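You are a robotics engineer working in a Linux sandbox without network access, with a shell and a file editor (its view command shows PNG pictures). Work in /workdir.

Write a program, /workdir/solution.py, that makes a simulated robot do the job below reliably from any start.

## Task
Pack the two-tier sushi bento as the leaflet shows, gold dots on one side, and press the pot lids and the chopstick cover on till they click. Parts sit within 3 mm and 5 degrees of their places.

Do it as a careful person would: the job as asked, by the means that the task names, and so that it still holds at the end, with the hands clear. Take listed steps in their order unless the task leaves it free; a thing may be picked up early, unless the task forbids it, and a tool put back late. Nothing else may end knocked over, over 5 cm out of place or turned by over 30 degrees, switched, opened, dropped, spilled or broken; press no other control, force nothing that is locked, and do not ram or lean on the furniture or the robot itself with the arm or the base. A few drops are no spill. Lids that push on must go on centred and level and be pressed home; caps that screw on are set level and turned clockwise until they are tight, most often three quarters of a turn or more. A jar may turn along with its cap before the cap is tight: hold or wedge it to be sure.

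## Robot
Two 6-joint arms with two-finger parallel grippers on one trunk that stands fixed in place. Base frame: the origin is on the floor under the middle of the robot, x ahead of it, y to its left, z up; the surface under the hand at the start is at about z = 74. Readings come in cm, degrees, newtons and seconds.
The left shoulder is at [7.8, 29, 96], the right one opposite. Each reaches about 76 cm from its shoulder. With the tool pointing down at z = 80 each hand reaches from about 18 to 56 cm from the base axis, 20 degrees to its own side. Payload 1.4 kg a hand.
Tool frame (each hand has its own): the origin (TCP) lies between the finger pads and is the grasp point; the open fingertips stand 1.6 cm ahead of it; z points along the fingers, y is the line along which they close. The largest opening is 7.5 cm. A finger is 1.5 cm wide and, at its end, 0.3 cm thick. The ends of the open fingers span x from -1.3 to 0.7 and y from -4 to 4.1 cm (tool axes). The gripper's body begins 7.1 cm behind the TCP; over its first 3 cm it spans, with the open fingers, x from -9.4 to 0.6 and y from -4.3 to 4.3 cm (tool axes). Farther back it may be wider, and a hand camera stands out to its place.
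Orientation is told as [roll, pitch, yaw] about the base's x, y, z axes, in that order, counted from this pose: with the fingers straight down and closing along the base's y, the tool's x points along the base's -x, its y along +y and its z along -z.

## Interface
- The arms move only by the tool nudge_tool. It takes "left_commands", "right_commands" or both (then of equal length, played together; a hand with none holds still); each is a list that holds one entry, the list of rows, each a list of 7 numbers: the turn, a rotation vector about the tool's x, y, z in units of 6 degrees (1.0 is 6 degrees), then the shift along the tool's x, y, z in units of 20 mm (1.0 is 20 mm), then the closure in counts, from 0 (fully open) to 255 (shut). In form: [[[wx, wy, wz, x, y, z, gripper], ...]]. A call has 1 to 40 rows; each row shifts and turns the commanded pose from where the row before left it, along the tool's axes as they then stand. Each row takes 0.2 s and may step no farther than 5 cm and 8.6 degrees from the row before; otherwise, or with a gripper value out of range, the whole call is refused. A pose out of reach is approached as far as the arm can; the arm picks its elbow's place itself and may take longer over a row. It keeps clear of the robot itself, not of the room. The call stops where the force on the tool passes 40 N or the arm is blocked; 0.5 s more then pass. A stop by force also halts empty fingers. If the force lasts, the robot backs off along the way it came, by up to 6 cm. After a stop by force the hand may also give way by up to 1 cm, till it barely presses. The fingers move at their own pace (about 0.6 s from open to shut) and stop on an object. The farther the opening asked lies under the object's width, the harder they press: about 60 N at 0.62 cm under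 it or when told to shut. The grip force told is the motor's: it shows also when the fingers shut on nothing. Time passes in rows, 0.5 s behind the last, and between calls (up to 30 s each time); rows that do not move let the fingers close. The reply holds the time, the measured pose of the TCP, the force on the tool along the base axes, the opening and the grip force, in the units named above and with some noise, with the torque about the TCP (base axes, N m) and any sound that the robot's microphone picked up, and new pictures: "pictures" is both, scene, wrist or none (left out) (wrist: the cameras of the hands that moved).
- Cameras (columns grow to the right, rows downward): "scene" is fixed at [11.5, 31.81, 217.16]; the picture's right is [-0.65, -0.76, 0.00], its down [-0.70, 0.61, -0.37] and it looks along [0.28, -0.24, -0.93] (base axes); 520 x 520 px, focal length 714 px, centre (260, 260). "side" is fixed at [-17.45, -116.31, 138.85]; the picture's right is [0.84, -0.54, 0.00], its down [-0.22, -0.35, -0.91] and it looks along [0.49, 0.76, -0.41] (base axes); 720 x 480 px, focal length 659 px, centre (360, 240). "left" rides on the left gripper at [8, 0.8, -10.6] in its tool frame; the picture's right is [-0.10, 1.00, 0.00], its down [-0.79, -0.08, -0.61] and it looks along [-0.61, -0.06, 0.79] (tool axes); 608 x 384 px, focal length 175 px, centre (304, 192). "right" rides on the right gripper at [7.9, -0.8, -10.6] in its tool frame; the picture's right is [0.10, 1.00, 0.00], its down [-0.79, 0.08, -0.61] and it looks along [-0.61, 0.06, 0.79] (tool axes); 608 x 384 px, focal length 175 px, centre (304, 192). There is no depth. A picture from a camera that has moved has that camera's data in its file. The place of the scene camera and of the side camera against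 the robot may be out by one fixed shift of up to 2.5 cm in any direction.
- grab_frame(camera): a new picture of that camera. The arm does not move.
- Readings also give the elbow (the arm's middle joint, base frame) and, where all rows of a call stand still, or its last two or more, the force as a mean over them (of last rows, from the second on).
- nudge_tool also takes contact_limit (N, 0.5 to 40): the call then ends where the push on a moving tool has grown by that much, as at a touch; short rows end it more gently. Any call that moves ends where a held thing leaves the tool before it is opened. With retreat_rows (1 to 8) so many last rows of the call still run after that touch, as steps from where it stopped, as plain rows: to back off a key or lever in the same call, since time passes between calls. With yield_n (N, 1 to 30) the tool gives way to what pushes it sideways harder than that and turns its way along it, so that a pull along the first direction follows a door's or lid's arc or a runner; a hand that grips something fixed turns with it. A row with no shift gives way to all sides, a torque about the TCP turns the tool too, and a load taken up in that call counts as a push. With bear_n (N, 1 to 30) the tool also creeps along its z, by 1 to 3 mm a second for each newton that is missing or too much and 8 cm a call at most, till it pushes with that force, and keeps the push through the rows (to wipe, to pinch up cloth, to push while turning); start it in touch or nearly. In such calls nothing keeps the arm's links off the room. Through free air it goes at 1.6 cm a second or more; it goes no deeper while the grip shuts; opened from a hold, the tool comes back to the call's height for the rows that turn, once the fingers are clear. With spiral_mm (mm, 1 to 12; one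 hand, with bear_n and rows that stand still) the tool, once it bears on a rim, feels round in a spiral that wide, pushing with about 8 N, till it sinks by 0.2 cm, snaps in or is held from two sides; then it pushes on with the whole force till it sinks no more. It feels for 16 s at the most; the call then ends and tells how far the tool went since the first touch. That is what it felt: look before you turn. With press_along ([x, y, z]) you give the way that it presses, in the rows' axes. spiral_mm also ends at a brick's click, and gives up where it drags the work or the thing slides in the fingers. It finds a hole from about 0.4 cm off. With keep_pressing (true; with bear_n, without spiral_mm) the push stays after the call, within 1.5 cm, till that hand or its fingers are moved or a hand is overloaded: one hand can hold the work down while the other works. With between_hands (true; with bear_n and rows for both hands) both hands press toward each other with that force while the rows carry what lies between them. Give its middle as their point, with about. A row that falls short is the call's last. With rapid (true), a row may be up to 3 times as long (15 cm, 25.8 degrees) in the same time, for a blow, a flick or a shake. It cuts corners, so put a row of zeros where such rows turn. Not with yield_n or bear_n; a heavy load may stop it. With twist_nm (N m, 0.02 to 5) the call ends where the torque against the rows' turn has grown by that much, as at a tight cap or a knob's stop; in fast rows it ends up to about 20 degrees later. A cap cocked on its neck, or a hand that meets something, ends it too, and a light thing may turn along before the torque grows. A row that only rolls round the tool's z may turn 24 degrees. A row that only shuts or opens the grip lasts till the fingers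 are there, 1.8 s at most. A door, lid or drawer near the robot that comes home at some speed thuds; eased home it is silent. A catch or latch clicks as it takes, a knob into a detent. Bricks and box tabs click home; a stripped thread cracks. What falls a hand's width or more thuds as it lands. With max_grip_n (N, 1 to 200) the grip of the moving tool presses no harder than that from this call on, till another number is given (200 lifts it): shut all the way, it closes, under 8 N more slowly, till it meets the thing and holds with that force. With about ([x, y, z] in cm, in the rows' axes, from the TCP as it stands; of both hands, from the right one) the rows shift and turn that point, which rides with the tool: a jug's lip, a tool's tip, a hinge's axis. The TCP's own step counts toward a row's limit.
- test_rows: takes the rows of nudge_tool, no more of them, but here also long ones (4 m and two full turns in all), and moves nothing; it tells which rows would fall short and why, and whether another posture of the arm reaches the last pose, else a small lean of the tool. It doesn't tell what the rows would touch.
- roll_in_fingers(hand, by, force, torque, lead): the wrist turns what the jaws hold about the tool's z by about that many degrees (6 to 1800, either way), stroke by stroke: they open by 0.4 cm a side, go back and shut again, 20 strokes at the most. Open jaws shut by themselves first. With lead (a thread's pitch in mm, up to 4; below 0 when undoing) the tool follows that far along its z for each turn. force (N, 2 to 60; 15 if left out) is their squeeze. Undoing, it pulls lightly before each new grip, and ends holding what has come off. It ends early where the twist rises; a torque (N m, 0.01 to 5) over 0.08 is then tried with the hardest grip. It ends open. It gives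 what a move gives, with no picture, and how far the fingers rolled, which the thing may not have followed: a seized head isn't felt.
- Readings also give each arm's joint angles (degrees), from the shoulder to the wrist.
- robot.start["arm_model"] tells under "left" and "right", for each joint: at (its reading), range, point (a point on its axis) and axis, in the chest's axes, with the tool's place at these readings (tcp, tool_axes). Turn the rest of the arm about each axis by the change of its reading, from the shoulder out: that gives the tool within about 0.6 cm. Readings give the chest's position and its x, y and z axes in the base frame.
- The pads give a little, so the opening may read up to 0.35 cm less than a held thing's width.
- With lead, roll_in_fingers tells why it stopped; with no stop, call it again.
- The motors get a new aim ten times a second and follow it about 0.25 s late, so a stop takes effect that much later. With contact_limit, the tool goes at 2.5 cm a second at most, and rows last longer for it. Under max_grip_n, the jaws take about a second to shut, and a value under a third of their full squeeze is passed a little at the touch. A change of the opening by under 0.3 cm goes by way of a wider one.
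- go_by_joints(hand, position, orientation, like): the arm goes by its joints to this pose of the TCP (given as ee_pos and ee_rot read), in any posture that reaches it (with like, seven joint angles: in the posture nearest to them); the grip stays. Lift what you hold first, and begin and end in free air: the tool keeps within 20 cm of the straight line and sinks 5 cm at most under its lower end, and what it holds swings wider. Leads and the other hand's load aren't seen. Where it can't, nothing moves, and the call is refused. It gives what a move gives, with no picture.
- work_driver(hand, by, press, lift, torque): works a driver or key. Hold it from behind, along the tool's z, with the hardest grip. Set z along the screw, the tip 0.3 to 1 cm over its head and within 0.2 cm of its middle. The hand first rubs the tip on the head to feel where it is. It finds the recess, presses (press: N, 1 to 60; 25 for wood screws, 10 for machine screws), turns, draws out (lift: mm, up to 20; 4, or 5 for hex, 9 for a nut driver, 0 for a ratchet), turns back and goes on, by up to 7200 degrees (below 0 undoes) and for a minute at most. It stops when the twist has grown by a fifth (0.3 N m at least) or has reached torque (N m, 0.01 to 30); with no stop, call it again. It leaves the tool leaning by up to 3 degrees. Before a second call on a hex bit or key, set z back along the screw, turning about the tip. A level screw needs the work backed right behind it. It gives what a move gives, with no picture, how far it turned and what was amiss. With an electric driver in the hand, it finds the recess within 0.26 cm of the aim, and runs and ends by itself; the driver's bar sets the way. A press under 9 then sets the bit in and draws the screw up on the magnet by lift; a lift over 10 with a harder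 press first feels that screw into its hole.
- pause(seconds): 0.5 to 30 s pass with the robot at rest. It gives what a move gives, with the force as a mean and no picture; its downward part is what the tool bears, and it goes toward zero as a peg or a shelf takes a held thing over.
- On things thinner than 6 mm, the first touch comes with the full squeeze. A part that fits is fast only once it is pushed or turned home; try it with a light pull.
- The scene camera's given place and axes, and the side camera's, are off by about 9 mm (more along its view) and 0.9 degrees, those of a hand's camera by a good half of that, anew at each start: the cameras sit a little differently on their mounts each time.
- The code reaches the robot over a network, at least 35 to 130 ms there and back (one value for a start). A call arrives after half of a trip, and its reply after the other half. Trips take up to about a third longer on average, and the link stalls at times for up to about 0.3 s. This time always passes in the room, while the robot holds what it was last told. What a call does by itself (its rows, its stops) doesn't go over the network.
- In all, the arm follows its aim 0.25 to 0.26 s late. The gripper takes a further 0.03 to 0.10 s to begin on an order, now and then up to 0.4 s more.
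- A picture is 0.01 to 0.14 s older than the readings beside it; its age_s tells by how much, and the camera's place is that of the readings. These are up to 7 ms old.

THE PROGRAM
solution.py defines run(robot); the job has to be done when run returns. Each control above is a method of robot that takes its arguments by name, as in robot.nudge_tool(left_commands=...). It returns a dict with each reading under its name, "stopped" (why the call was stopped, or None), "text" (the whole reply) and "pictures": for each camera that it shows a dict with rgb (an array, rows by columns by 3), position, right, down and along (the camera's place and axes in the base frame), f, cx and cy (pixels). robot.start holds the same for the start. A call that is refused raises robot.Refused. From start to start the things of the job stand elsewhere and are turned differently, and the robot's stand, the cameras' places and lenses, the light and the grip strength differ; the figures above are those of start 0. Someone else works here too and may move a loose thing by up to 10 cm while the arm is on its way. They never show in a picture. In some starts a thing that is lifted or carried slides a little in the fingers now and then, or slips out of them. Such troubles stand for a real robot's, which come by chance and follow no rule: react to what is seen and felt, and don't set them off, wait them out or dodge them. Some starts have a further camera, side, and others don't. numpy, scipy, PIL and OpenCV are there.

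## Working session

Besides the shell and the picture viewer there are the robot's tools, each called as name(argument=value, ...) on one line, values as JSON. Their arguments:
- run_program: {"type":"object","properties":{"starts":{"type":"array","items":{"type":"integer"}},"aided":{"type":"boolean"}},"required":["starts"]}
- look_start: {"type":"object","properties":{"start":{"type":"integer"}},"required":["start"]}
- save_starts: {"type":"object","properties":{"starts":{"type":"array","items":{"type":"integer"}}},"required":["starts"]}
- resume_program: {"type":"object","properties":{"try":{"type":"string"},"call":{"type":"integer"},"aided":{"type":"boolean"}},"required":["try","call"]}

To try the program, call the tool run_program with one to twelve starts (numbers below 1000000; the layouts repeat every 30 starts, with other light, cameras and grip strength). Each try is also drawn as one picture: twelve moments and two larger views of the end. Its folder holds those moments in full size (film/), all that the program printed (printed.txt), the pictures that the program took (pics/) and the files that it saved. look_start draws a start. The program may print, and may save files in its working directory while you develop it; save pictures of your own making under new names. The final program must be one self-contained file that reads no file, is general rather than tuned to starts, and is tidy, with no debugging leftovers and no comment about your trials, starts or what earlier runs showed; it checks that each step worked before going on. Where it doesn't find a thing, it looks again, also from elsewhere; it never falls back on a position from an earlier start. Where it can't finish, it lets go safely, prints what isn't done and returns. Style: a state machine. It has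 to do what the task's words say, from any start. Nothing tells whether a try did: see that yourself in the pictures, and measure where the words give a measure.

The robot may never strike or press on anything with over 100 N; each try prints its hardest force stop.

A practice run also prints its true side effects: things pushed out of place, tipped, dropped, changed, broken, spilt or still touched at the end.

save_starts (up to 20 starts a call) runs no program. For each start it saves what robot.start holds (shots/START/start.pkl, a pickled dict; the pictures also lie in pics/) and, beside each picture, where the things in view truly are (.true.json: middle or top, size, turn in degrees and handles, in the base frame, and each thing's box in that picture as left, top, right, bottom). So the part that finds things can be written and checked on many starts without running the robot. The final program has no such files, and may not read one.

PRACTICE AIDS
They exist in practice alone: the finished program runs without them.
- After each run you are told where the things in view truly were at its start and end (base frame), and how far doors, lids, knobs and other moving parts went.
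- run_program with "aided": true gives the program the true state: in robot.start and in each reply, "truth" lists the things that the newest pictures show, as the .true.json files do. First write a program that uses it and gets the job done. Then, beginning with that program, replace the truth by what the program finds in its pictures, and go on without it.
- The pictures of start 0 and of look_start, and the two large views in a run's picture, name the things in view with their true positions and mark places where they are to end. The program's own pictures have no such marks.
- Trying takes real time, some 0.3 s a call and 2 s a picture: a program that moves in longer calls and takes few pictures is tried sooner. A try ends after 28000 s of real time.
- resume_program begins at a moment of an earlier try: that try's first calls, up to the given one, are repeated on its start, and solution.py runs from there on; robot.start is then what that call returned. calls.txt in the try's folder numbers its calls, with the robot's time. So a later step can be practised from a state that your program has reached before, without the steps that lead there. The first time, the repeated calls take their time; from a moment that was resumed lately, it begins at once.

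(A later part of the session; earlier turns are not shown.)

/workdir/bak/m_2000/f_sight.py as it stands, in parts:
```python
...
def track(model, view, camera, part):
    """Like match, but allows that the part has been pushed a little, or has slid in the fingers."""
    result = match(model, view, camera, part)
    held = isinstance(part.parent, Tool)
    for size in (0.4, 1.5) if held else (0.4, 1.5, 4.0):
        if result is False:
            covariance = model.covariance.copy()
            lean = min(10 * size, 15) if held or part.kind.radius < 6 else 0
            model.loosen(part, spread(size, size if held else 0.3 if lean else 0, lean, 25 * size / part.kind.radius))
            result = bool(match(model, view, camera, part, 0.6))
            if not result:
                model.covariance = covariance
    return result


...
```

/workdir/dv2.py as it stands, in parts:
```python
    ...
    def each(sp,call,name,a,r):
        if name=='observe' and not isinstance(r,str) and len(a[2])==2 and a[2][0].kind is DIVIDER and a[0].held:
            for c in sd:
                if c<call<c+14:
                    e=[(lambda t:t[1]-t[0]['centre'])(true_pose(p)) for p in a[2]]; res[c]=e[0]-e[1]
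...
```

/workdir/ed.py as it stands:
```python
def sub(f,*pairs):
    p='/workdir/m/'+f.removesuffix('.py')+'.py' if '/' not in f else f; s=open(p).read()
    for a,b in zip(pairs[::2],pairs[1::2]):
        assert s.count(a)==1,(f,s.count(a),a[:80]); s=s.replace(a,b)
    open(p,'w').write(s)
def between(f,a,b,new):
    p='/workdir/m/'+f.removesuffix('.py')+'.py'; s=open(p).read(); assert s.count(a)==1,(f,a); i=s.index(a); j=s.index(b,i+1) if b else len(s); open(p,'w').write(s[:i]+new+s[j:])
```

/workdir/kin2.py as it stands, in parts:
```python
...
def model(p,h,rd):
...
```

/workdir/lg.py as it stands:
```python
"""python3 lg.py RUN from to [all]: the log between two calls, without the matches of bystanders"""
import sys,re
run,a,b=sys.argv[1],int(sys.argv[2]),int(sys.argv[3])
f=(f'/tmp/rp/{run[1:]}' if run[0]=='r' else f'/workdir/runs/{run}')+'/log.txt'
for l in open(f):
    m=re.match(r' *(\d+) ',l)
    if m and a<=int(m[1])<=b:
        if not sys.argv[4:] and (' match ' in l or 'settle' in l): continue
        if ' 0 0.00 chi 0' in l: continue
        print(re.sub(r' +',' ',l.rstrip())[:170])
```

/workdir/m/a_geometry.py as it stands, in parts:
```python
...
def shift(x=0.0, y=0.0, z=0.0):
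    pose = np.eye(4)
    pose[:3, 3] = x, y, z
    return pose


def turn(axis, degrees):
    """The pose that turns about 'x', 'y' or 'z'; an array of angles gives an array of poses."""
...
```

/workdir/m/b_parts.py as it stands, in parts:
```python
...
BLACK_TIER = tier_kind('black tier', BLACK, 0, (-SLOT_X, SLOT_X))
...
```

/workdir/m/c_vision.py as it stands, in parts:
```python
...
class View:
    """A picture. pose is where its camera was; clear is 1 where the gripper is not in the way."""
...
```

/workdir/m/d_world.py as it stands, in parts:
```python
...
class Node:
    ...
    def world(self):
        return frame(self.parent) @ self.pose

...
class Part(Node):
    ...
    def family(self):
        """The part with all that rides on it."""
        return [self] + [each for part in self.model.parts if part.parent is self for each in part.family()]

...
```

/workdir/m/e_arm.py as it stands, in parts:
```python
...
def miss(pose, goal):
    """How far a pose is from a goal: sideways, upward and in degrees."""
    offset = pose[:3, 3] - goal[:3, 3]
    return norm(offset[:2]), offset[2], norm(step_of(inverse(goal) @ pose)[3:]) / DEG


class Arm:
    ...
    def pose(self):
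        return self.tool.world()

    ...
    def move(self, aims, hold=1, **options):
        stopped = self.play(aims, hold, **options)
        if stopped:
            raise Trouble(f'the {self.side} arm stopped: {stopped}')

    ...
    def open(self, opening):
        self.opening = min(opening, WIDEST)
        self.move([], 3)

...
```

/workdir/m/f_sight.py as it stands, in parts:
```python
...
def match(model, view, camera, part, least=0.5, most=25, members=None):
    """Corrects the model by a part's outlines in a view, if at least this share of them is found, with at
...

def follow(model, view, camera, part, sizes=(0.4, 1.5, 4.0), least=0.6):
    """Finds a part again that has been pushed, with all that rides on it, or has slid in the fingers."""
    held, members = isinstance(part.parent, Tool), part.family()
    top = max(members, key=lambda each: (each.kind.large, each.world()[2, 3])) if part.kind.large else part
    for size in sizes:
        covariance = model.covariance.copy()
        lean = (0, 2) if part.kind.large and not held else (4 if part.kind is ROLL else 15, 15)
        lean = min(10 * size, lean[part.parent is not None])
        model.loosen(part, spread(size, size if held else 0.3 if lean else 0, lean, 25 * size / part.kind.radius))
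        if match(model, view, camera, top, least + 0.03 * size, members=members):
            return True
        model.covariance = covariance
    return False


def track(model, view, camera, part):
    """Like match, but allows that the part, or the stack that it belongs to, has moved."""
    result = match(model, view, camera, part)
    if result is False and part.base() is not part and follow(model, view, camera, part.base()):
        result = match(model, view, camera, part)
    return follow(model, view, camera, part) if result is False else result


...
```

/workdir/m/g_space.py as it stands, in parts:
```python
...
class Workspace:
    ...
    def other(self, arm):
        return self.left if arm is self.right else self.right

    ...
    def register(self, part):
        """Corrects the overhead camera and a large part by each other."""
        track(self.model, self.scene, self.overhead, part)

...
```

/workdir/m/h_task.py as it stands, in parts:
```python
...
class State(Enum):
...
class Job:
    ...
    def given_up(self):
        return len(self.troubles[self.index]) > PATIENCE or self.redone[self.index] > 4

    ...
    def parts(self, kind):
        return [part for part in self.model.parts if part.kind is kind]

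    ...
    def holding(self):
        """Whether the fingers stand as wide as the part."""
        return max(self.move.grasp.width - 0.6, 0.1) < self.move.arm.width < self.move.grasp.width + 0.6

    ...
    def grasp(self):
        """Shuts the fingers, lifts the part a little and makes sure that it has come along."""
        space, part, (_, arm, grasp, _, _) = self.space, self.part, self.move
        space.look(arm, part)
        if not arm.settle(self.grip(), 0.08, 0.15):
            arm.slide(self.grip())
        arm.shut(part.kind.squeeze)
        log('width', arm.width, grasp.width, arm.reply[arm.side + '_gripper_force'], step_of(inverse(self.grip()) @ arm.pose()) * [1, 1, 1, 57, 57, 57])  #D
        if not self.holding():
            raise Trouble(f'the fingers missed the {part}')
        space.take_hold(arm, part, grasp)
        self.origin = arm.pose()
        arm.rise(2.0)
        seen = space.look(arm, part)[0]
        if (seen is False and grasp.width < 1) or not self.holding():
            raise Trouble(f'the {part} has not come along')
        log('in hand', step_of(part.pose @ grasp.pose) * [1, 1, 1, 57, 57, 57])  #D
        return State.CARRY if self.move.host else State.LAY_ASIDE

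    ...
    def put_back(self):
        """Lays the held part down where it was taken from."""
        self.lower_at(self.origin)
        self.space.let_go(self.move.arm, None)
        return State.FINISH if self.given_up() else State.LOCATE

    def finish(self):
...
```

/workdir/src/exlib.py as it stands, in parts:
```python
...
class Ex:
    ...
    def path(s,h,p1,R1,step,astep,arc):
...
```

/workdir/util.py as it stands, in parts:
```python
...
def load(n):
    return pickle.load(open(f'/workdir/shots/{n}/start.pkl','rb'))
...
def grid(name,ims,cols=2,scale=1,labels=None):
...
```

```bash
cd /workdir && python lg.py 038_start124 1715 1800 all | grep -v -E "settle|descend|rise" | cut -c1-150 | head -120
```

```text
1716 match chopstick cover 109 0.93 chi 7 blur 4.0 [-0. -0.62 0.06 -0.05 -0.04 -4.26]
1716 snap 315 ['chopstick cover'] [True]
1716 dragged [ 0.85 -0.21 0.1 ] [ 0.55 -0.09 -0. ] [1.1, -0.1, 5.6]
1719 route 0.3 0 2
1720 swing right 27 [-85.08 -20. 105.77 84.03 0.23 0.18] lead [-0.04 0.11 0.34]
1720 route 0.3 0 0
1721 swing left 23 [-84.4 -20.59 105.6 85. -0.79 -1.08] lead [-0.02 -0.26 0.1 ]
1722 match chopstick cover 62 1.00 chi 3 blur 1.3 [ 0.4 -0.21 -0.15 -0.03 -0.07 0.28]
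1722 route 0.3 0 0
1723 swing left 23 [ 0.03 -24.3 65.2 80.1 -0.75 -0.99] lead [-0.31 0.13 0.44]
1723 route 0.3 0 0
1724 swing right 32 [-8.01 57.22 46.09 59.72 1.32 -2.57] lead [0.21 0.12 0.25]
1725 match chopstick cover 149 0.98 chi 2 blur 2.9 [ 0.08 -0.22 0.01 -0.19 -0.01 -0. ]
1725 match lid 3 1.00 chi 0 blur 0.9 [-0. 0.02 0.01 0.02 0.01 -0.03]
1725 match red tier 16 1.00 chi 0 blur 0.9 [ 0.01 -0.02 -0.01 -0. -0.01 0.06]
1725 snap 316 ['chopstick cover'] [True]
1725 STATE PLAN 20 chopstick cover real 2018
1725 move chopstick cover right 5.0 lid [ 2.16 0. 2.08 0. 14.92 0. ]
1725 STATE APPROACH 20 chopstick cover real 2018
1725 route 0.3 0 4
1726 swing right 25 [-19.42 72.41 25.87 88.71 15.61 -95.01] lead [0.43 0.03 0.52]
1727 match chopstick cover 107 0.97 chi 22 blur 2.8 [-0. -0.77 0.26 -0.97 -0.08 -0.26]
1727 snap 317 ['chopstick cover'] [True]
1730 match chopstick cover 118 0.94 chi 19 blur 2.6 [ 0.08 -0.63 0.25 -0.91 -0.08 -0.08]
1730 snap 318 ['chopstick cover'] [True]
1736 STATE GRASP 20 chopstick cover real 2027
1737 match chopstick cover 94 0.97 chi 12 blur 3.1 [ 0.02 -0.48 0.17 -0.68 -0.1 -0.14]
1737 snap 319 ['chopstick cover'] [True]
1745 width 4.73 4.7 20.8 [-0.01 0.09 0.22 0.17 -0.07 -0.22]
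1749 match chopstick cover 57 0.96 chi 1 blur 3.5 [ 0.05 0.06 0.09 0.14 0.01 -1.48]
1749 snap 320 ['chopstick cover'] [True]
1749 in hand [-0.02 -0. -0.32 -0.52 0.08 1.39]
1749 STATE CARRY 20 chopstick cover real 2039
1750 route 0.3 0 7
1751 swing right 18 [ 4.94 39.89 59.45 86.04 14.79 -100.97] lead [-0.01 0.8 1.56]
1751 STATE SET_DOWN 20 chopstick cover real 2046
1752 match chopstick cover 56 0.95 chi 1 blur 2.8 [-0. -0. 0.04 0.14 0.79 -0.05]
1752 match lid 82 0.06 chi 2 blur 2.1 [-0.37 -0.05 0.09 0.14 0.14 0.42]
1752 match lid 83 0.09 chi 1 blur 4.0 [-0.45 0.21 0.03 0.06 0.05 -0.04]
1752 match lid 174 0.75 chi 28 blur 13.0 [-4.07 -4.82 0.13 -0.02 0.22 -9.24]
1752 match lid 204 0.25 chi 9 blur 34.4 [ -4.91 -10.16 0.01 0.05 0.07 -9.39]
1752 match lid 83 0.10 chi 1 blur 4.4 [-0.42 0.14 0.09 -0.16 0.42 -0.12]
1752 match lid 169 0.74 chi 28 blur 13.2 [-4.05 -4.76 0.3 0.04 1.27 -9.6 ]
1752 match lid 203 0.25 chi 9 blur 34.4 [ -4.9 -10.15 0.01 0.52 0.56 -9.62]
1752 snap 321 ['chopstick cover', 'lid'] [True, False]
1752 TROUBLE the lid is not where it was
1752 STATE RECOVER 20 chopstick cover real 2050
1752 STATE PUT_BACK 20 chopstick cover real 2050
1752 route 0.3 0 7
1753 swing right 19 [-19.07 77.61 15.16 94.12 15.51 -95.09] lead [0.24 0.01 0.74]
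1774 STATE LOCATE 20 chopstick cover real 2081
1774 route 0.3 0 7
1775 swing right 26 [-8.24 62.43 36.75 64.33 1.31 -3.03] lead [0.49 0.18 0.63]
1776 match chopstick cover 155 1.00 chi 9 blur 6.0 [-0.04 -1.61 -0.08 -0.24 -0.02 -0.31]
1776 match red tier 7 0.00 chi 0 blur 1.5 [0. 0. 0. 0. 0. 0.]
1776 snap 322 ['chopstick cover'] [True]
1776 STATE PLAN 20 chopstick cover real 2084
1776 move chopstick cover right 3.8 lid [ 0.16 0. 2.08 0. 14.92 0. ]
1776 STATE APPROACH 20 chopstick cover real 2084
1776 route 0.3 0 4
1777 swing right 25 [-17.01 68.93 31.13 84.45 15.62 -99.35] lead [ 0.28 0.13 -0.12]
1778 match chopstick cover 131 0.96 chi 1 blur 3.2 [ 0.26 -0.01 0.01 -0.05 0.02 -0.2 ]
1778 match red tier 29 0.01 chi 0 blur 1.3 [-0.02 -0. 0. -0. 0.01 0.02]
1778 snap 323 ['chopstick cover'] [True]
1785 match chopstick cover 131 0.99 chi 0 blur 3.0 [ 0.17 0.03 0. -0.02 -0.04 -0.12]
1785 match red tier 21 0.01 chi 0 blur 1.2 [-0.03 -0.01 0.01 -0.01 0.01 0.03]
1785 snap 324 ['chopstick cover'] [True]
1789 STATE GRASP 20 chopstick cover real 2094
1790 match chopstick cover 124 0.97 chi 1 blur 2.7 [ 0.05 -0.04 0. -0.1 0.1 -0.02]
1790 snap 325 ['chopstick cover'] [True]
1791 width 4.72 4.7 21.6 [ 0.02 -0.03 0.03 0.1 -0.14 0.26]
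1794 match chopstick cover 76 0.95 chi 0 blur 1.8 [ 0.01 -0.01 0.01 0.05 -0.33 -0.04]
1794 match red tier 20 0.02 chi 0 blur 1.7 [-0.03 -0.01 0.01 -0. 0.01 0.03]
1794 snap 326 ['chopstick cover'] [True]
1794 in hand [-0.02 -0.01 -0.03 -0.06 -0.19 0.02]
1794 STATE CARRY 20 chopstick cover real 2100
1795 route 0.3 0 7
1796 swing right 19 [ 7.74 39.7 59.75 86.22 16.14 -103.74] lead [0.72 0.28 1.58]
1796 STATE SET_DOWN 20 chopstick cover real 2105
1797 match chopstick cover 76 0.93 chi 0 blur 1.3 [ 0. -0.01 -0. 0.01 0.37 -0.01]
1797 match lid 77 0.09 chi 4 blur 2.0 [ 0.35 0.29 0.02 0.19 -0.06 -0.75]
1797 match lid 76 0.12 chi 4 blur 3.9 [ 0.49 0.28 -0.01 -0.02 -0.06 -1.8 ]
1797 match lid 74 0.22 chi 8 blur 12.6 [ 1.12 -0.48 -0.01 -0.03 -0.01 -8.37]
1797 match lid 238 0.17 chi 5 blur 33.3 [-4.47 -7.12 -0.05 -0. 0.01 -1.86]
1797 match lid 73 0.13 chi 16 blur 4.3 [ 0.46 -0.04 -0.05 0.14 -4.2 -3.42]
1797 match lid 76 0.21 chi 7 blur 12.7 [ 1.06 -0.47 -0.01 -0.02 -1.02 -8.13]
1797 match lid 245 0.19 chi 13 blur 33.3 [-4.08 -7.09 -0.28 5.19 2.04 -3.71]
1797 snap 327 ['chopstick cover', 'lid'] [True, False]
1797 TROUBLE the lid is not where it was
1797 STATE RECOVER 20 chopstick cover real 2110
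1797 STATE PUT_BACK 20 chopstick cover real 2110
1797 route 0.3 0 7
1798 swing right 19 [-17.08 69.03 30.76 85.49 15.4 -99.61] lead [0.43 0.04 0.31]
```

```bash
cd /workdir && cat sv.py ld.py | head -50; python sv.py 038_start117 318 321 322 323; cp v/a.png v/a117.png; python sv.py 038_start124 315 321 327; ls runs/038_start124/pics | grep scene.png | tail -8 | tr '\n' ' '; ls runs/038_start117/pics | grep scene.png | tail -12| tr '\n' ' '
```

```text
import sys,cv2,numpy as np
from util import grid
run=sys.argv[1]; ims=[cv2.imread((f'/tmp/rp/{run[1:]}' if run[0]=='r' else f'/workdir/runs/{run}')+f'/s{int(n):03d}.jpg')[...,::-1] for n in sys.argv[2:]]
grid("a",ims,1 if len(ims)<2 else 2 if len(ims)<7 else 3,1 if len(ims)<2 else .7 if len(ims)<7 else .5)
"""load(run, checkpoint) -> job, with the present code"""
import sys,pickle,glob
src=''.join(open(f).read() for f in sorted(glob.glob('/workdir/m/*.py')))+open('/workdir/dev.py').read()
exec(compile(src,'all','exec'))
def log(*a):
    if VERB[0]: print(*a)
VERB=[False]
def snap(*a): pass
DEV['robot']=None
def ld(run,call,state='*'):
    f=sorted(glob.glob(f'/workdir/runs/{run}/k{call:04d}_{state}.pkl'))[0]
    job,name,c=Loader(open(f,'rb')).load(); return job
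1476_scene.png 1711_scene.png 1736_scene.png 1742_scene.png 1790_scene.png 562_scene.png 676_scene.png 778_scene.png 1827_scene.png 1828_scene.png 1834_scene.png 1835_scene.png 1841_scene.png 1842_scene.png 1848_scene.png 1849_scene.png 1855_scene.png 293_scene.png 497_scene.png 940_scene.png 
```

View /workdir/v/a117.png

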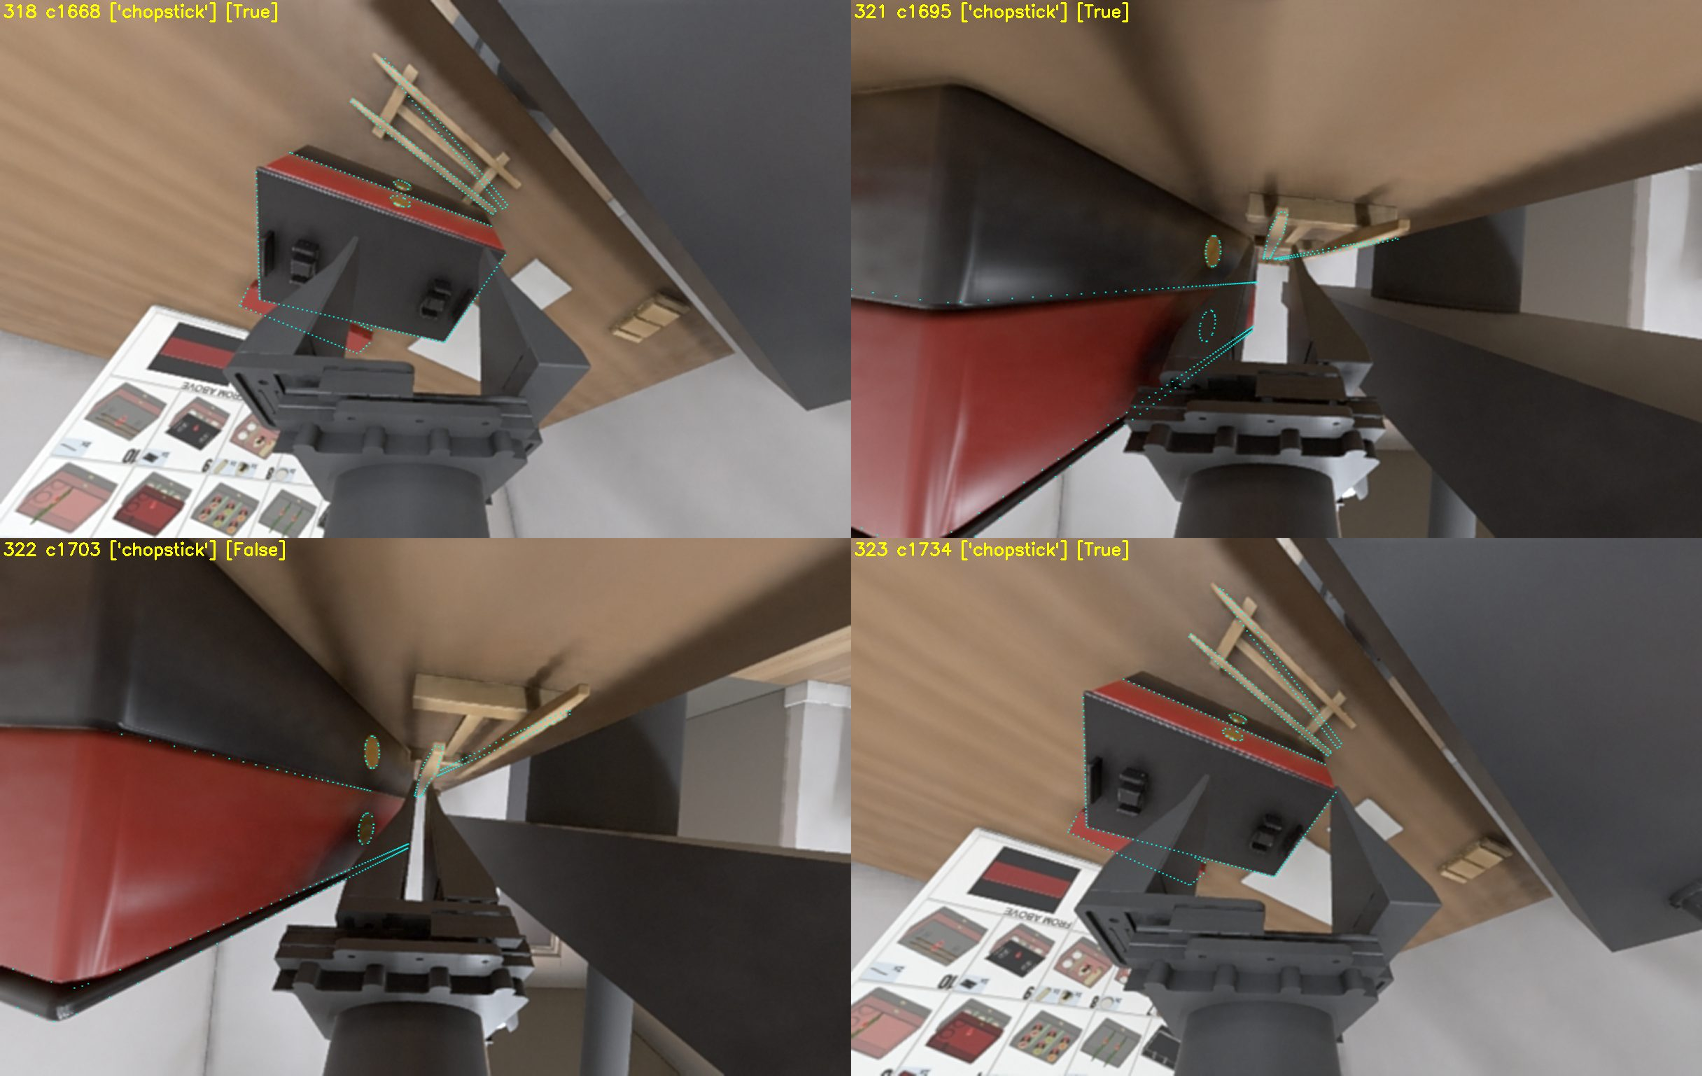

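View /workdir/v/a.png

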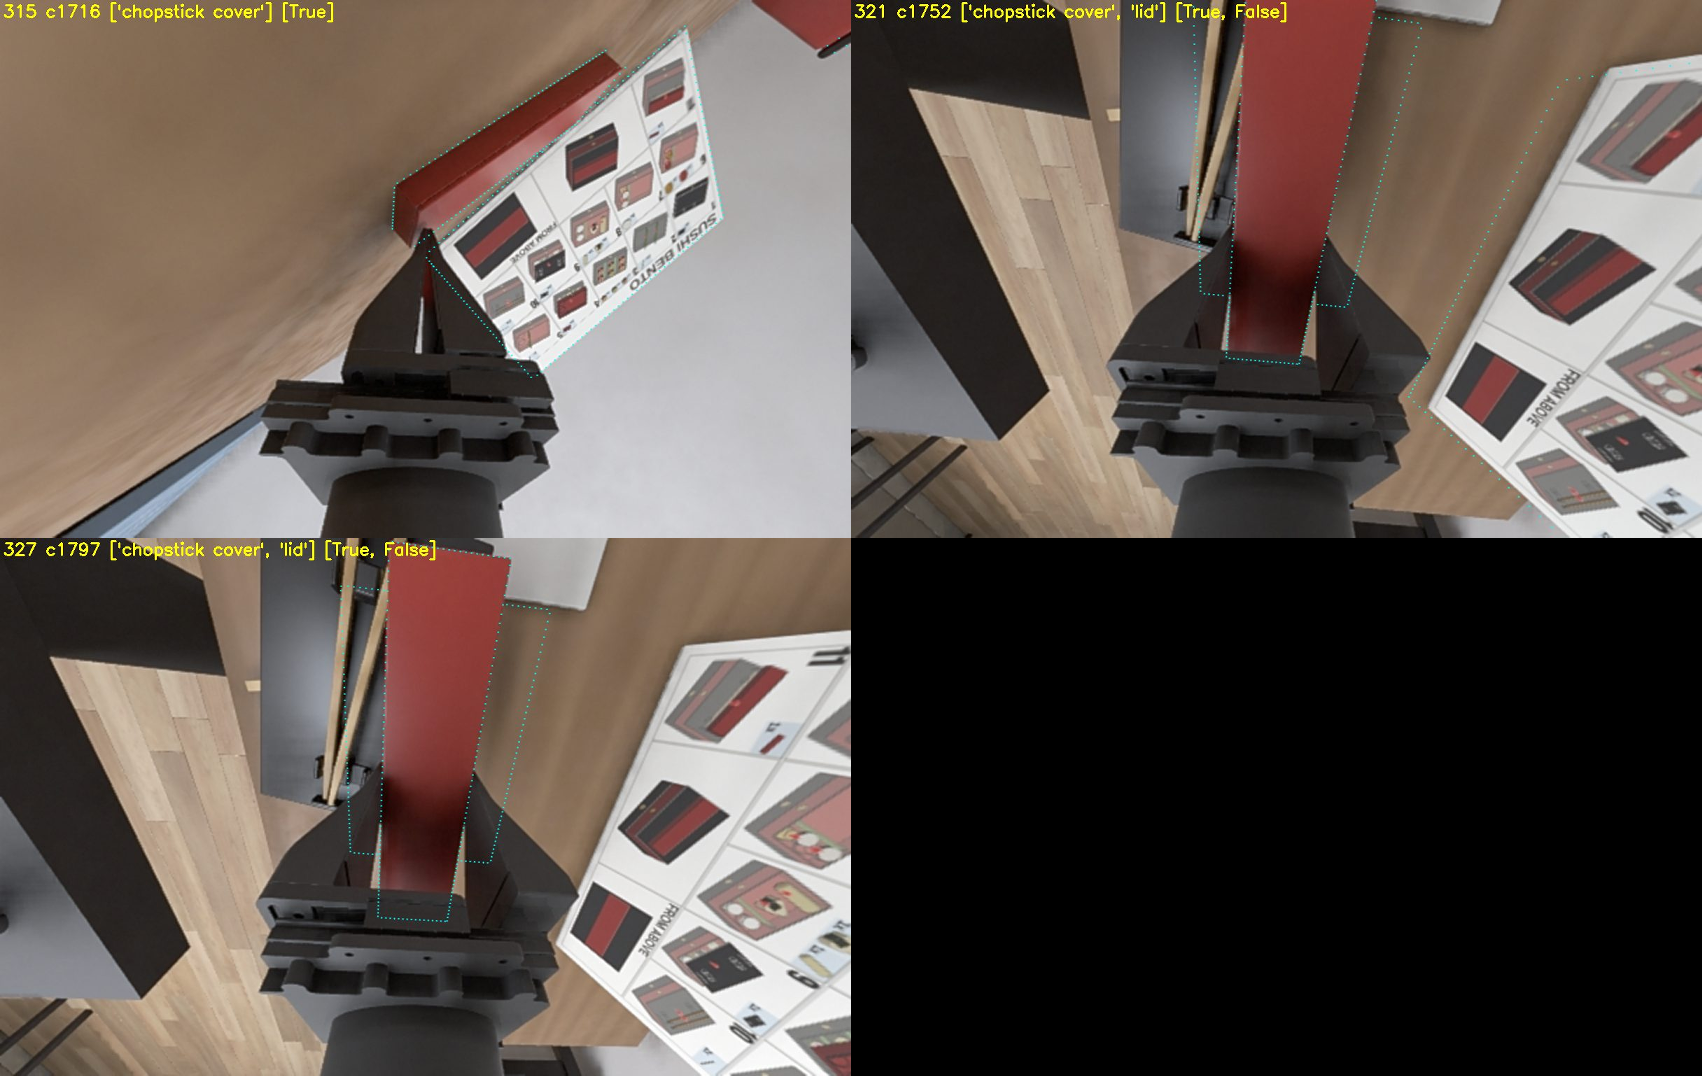

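```bash
cd /workdir && grep -rl "truly, at the end" runs/038_start112 runs/*.txt *.txt 2>/dev/null | head -3; grep -n "def family" -B8 -A8 m/d_world.py; cat > /tmp/t124.py <<'EOF'
import json,os
from ld import *
from PIL import Image
def scene_pic(run,k=-1):
    F=sorted(glob.glob(f'runs/{run}/pics/*_scene.png'),key=lambda f:int(os.path.basename(f).split('_')[0]))
    p=json.load(open(F[k][:-3]+'json')); L=pickle.load(open(f'runs/{run}/replies.pkl','rb'))
    p=[o['pictures']['scene'] for _,_,o in L if 'scene' in o['pictures']][k]; p['rgb']=np.array(Image.open(F[k]))[...,:3]; return p
if __name__=='__main__':
    from util import grid
    P=[scene_pic('038_start124',k) for k in (-4,-3,-2,-1)]
    print([p['call'] for p in P]); grid('a',[p['rgb'] for p in P],4,.8)
EOF
python /tmp/t124.py; grep -E "STATE|dragged" runs/038_start124/log.txt | awk '$1>1640 && $1<1755' | cut -c1-100
```

```text
43-
44-    def __str__(self):
45-        return self.kind.name
46-
47-    def base(self):
48-        """The lowest part of the stack that it belongs to."""
49-        return self.parent.base() if isinstance(self.parent, Part) else self
50-
51:    def family(self):
52-        """The part with all that rides on it."""
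53-        return [self] + [each for part in self.model.parts if part.parent is self for each in part.family()]
54-
55-    def spin(self, degrees):
56-        """Turns its own axes about their z."""
57-        self.pose = self.pose @ turn('z', degrees)
58-        change, covariance = adjoint(turn('z', -degrees)), self.model.covariance
59-        covariance[self.span] = change @ covariance[self.span]
[1643, 1668, 1674, 1722]
1643 STATE DRAW_NEARER 20 chopstick cover real 1804
1662   dragged [-0.47  0.27  0.47] [0. 0. 0.] [-4.8, 3.1, 7.8]
1671 STATE PLAN 20 chopstick cover real 1879
1674 STATE DRAW_NEARER 20 chopstick cover real 1904
1694   dragged [0.23 0.19 0.2 ] [-0.14  0.01  0.  ] [-1.4, 1.5, 4.7]
1696   dragged [0.41 0.61 0.16] [-0.01  0.01 -0.  ] [-0.1, 1.7, 4.6]
1698   dragged [0.52 0.25 0.19] [ 0.35  0.04 -0.  ] [1.3, 1.0, 5.6]
1700   dragged [0.58 0.45 0.2 ] [ 0.15  0.   -0.  ] [0.4, 1.8, 5.2]
1702   dragged [0.45 0.24 0.18] [ 0.15  0.04 -0.  ] [-0.1, 2.6, 5.3]
1704   dragged [0.39 0.16 0.16] [ 0.08  0.01 -0.  ] [0.8, 0.9, 5.3]
1706   dragged [0.38 0.42 0.13] [0.02 0.02 0.  ] [0.8, 2.1, 4.9]
1708   dragged [0.28 0.04 0.11] [ 0.15  0.01 -0.  ] [-0.9, 1.8, 4.7]
1710   dragged [0.61 0.06 0.08] [ 0.31  0.03 -0.  ] [0.5, 0.6, 5.1]
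1712   dragged [0.74 0.09 0.08] [ 0.4 -0.  -0. ] [1.4, 0.9, 5.0]
1714   dragged [ 0.82 -0.01  0.11] [ 0.46 -0.02 -0.  ] [2.0, 1.3, 4.7]
1716   dragged [ 0.85 -0.21  0.1 ] [ 0.55 -0.09 -0.  ] [1.1, -0.1, 5.6]
1725 STATE PLAN 20 chopstick cover real 2018
1725 STATE APPROACH 20 chopstick cover real 2018
1736 STATE GRASP 20 chopstick cover real 2027
1749 STATE CARRY 20 chopstick cover real 2039
1751 STATE SET_DOWN 20 chopstick cover real 2046
1752 STATE RECOVER 20 chopstick cover real 2050
1752 STATE PUT_BACK 20 chopstick cover real 2050
```

View /workdir/v/a.png

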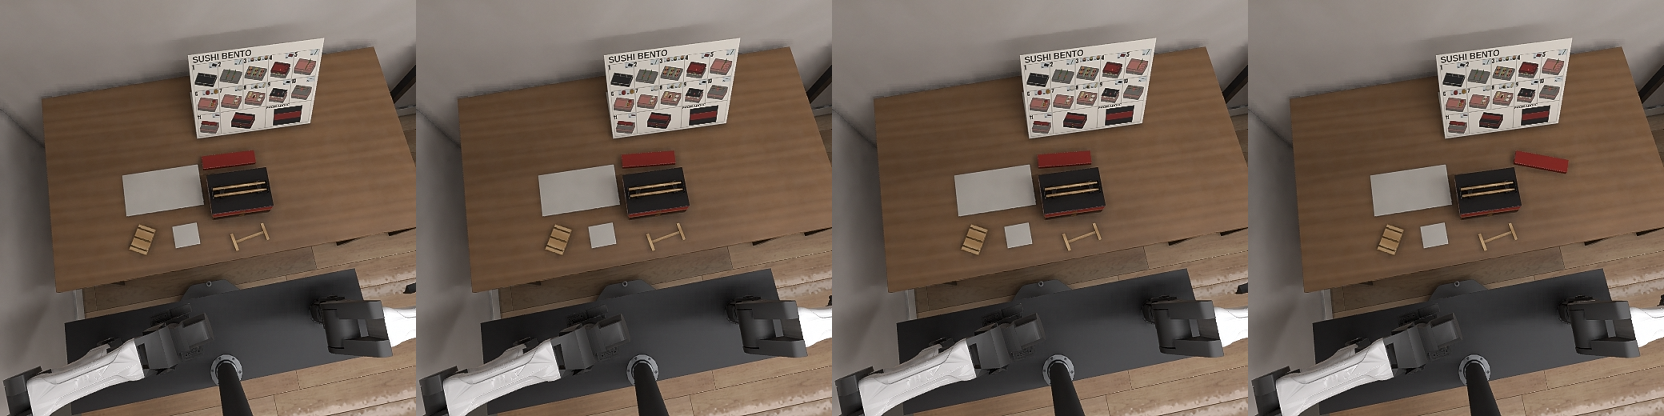

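```bash
cd /workdir && export OMP_NUM_THREADS=1 && cat > /tmp/e1.py <<'EOF'
from ed import *
sub('d_world', """    def spin(self, degrees):""", """    def top(self):
        \"\"\"The highest of the tiers and lids that are stacked on it, or else itself.\"\"\"
        return next((part.top() for part in self.model.parts if part.parent is self and part.kind.large), self)

    def spin(self, degrees):""")
sub('f_sight', """    held, members = isinstance(part.parent, Tool), part.family()
    top = max(members, key=lambda each: (each.kind.large, each.world()[2, 3])) if part.kind.large else part
""", """    held = isinstance(part.parent, Tool)
""", "if match(model, view, camera, top, least + 0.03 * size, members=members):", "if match(model, view, camera, part.top(), least + 0.03 * size, members=part.family()):",
"sizes=(0.4, 1.5, 4.0)", "sizes=(0.4, 1.5, 2.5, 4.0)")
sub('g_space', """        \"\"\"Corrects the overhead camera and a large part by each other.\"\"\"
        track(self.model, self.scene, self.overhead, part)""", """        \"\"\"Corrects the overhead camera and a large part, or the stack on it, by each other.\"\"\"
        track(self.model, self.scene, self.overhead, part.top())""")
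sub('h_task', """        return State.FINISH if self.given_up() else State.LOCATE
""", """        return State.FINISH if self.given_up() else State.RECOVER
""", "if (seen is False and grasp.width < 1) or not self.holding():", "if (seen is False and grasp.width < 1 and self.move.host) or not self.holding():")
EOF
python /tmp/e1.py; cat > /tmp/t2.py <<'EOF'
import sys; sys.path.insert(0,'/tmp')
from t124 import *
import time
rng=np.random.default_rng(int(sys.argv[1]))
for run in sorted(os.path.basename(r) for r in glob.glob('runs/038_*'))[int(sys.argv[1])::2]:
    F=sorted(glob.glob(f'runs/{run}/pics/*_scene.png'),key=lambda f:int(os.path.basename(f).split('_')[0]))
    L=pickle.load(open(f'runs/{run}/replies.pkl','rb')); P=[o['pictures']['scene'] for _,_,o in L if 'scene' in o['pictures']]
    K=sorted(int(os.path.basename(f)[1:5]) for f in glob.glob(f'runs/{run}/k*_PLAN.pkl'))
    idx=[i for i,p in enumerate(P) if any(0<p['call']-k<6 for k in K)]
    out=[]
    for i in [idx[int(j)] for j in np.linspace(0,len(idx)-1,5)]:
        p=dict(P[i],rgb=np.array(Image.open(F[i]))[...,:3]); k=max(k for k in K if k<p['call'])
        job=ld(run,k,'PLAN'); s=job.space; s.scene=View(p,s.overhead_gain,s.overhead.world())
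        b=job.parts(BLACK_TIER)[0]; true=b.world().copy(); a=rng.uniform(0,6.28); d=rng.uniform(2,10); y=rng.uniform(-20,20)
        b.pose=shift(d*np.cos(a),d*np.sin(a),0)@b.pose@turn('z',y)
        s.register(b); e=miss(b.world(),true)
        out.append('%s(%.0f,%.0f)%s'%(b.top().kind.name[:3],d,y,'ok' if e[0]<.6 and e[2]<3 else 'BAD %.1f %.0f'%(e[0],e[2])))
    print(run[-3:],*out,flush=True)
EOF
(timeout 200 python /tmp/t2.py 0 > /tmp/o0 2>&1 &  timeout 200 python /tmp/t2.py 1 > /tmp/o1 2>&1; wait); cat /tmp/o0 /tmp/o1
```

```text
112 bla(4,-18)ok bla(9,17)ok bla(8,2)ok bla(9,-20)ok lid(2,9)ok
114 bla(9,2)ok bla(5,-19)ok red(7,6)ok red(5,20)ok lid(7,6)ok
116 bla(5,-15)ok bla(6,-8)ok red(9,17)ok red(7,-7)ok lid(5,-4)ok
118 bla(4,5)ok bla(9,11)ok red(9,-18)ok red(3,-2)ok lid(4,-18)ok
120 bla(4,-16)ok bla(4,7)ok bla(10,-5)ok red(7,17)ok lid(10,-0)ok
122 bla(7,20)ok bla(6,10)ok lid(6,11)ok lid(8,8)ok lid(3,9)ok
113 bla(10,-14)ok bla(4,-3)ok bla(5,2)ok bla(8,2)ok lid(8,-8)BAD 2.7 0
115 bla(3,-4)ok bla(4,10)ok bla(6,19)ok bla(8,2)ok lid(3,19)ok
117 bla(3,5)ok lid(7,17)ok lid(6,-2)ok lid(7,14)ok lid(4,14)ok
119 bla(6,10)ok bla(9,7)ok bla(4,12)ok red(3,14)ok lid(9,-1)BAD 3.5 0
121 bla(2,6)ok bla(9,-9)ok bla(7,12)ok red(3,-1)ok lid(5,4)ok
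124 bla(7,17)ok bla(9,6)ok red(8,-12)ok red(3,13)ok lid(5,-7)ok
```

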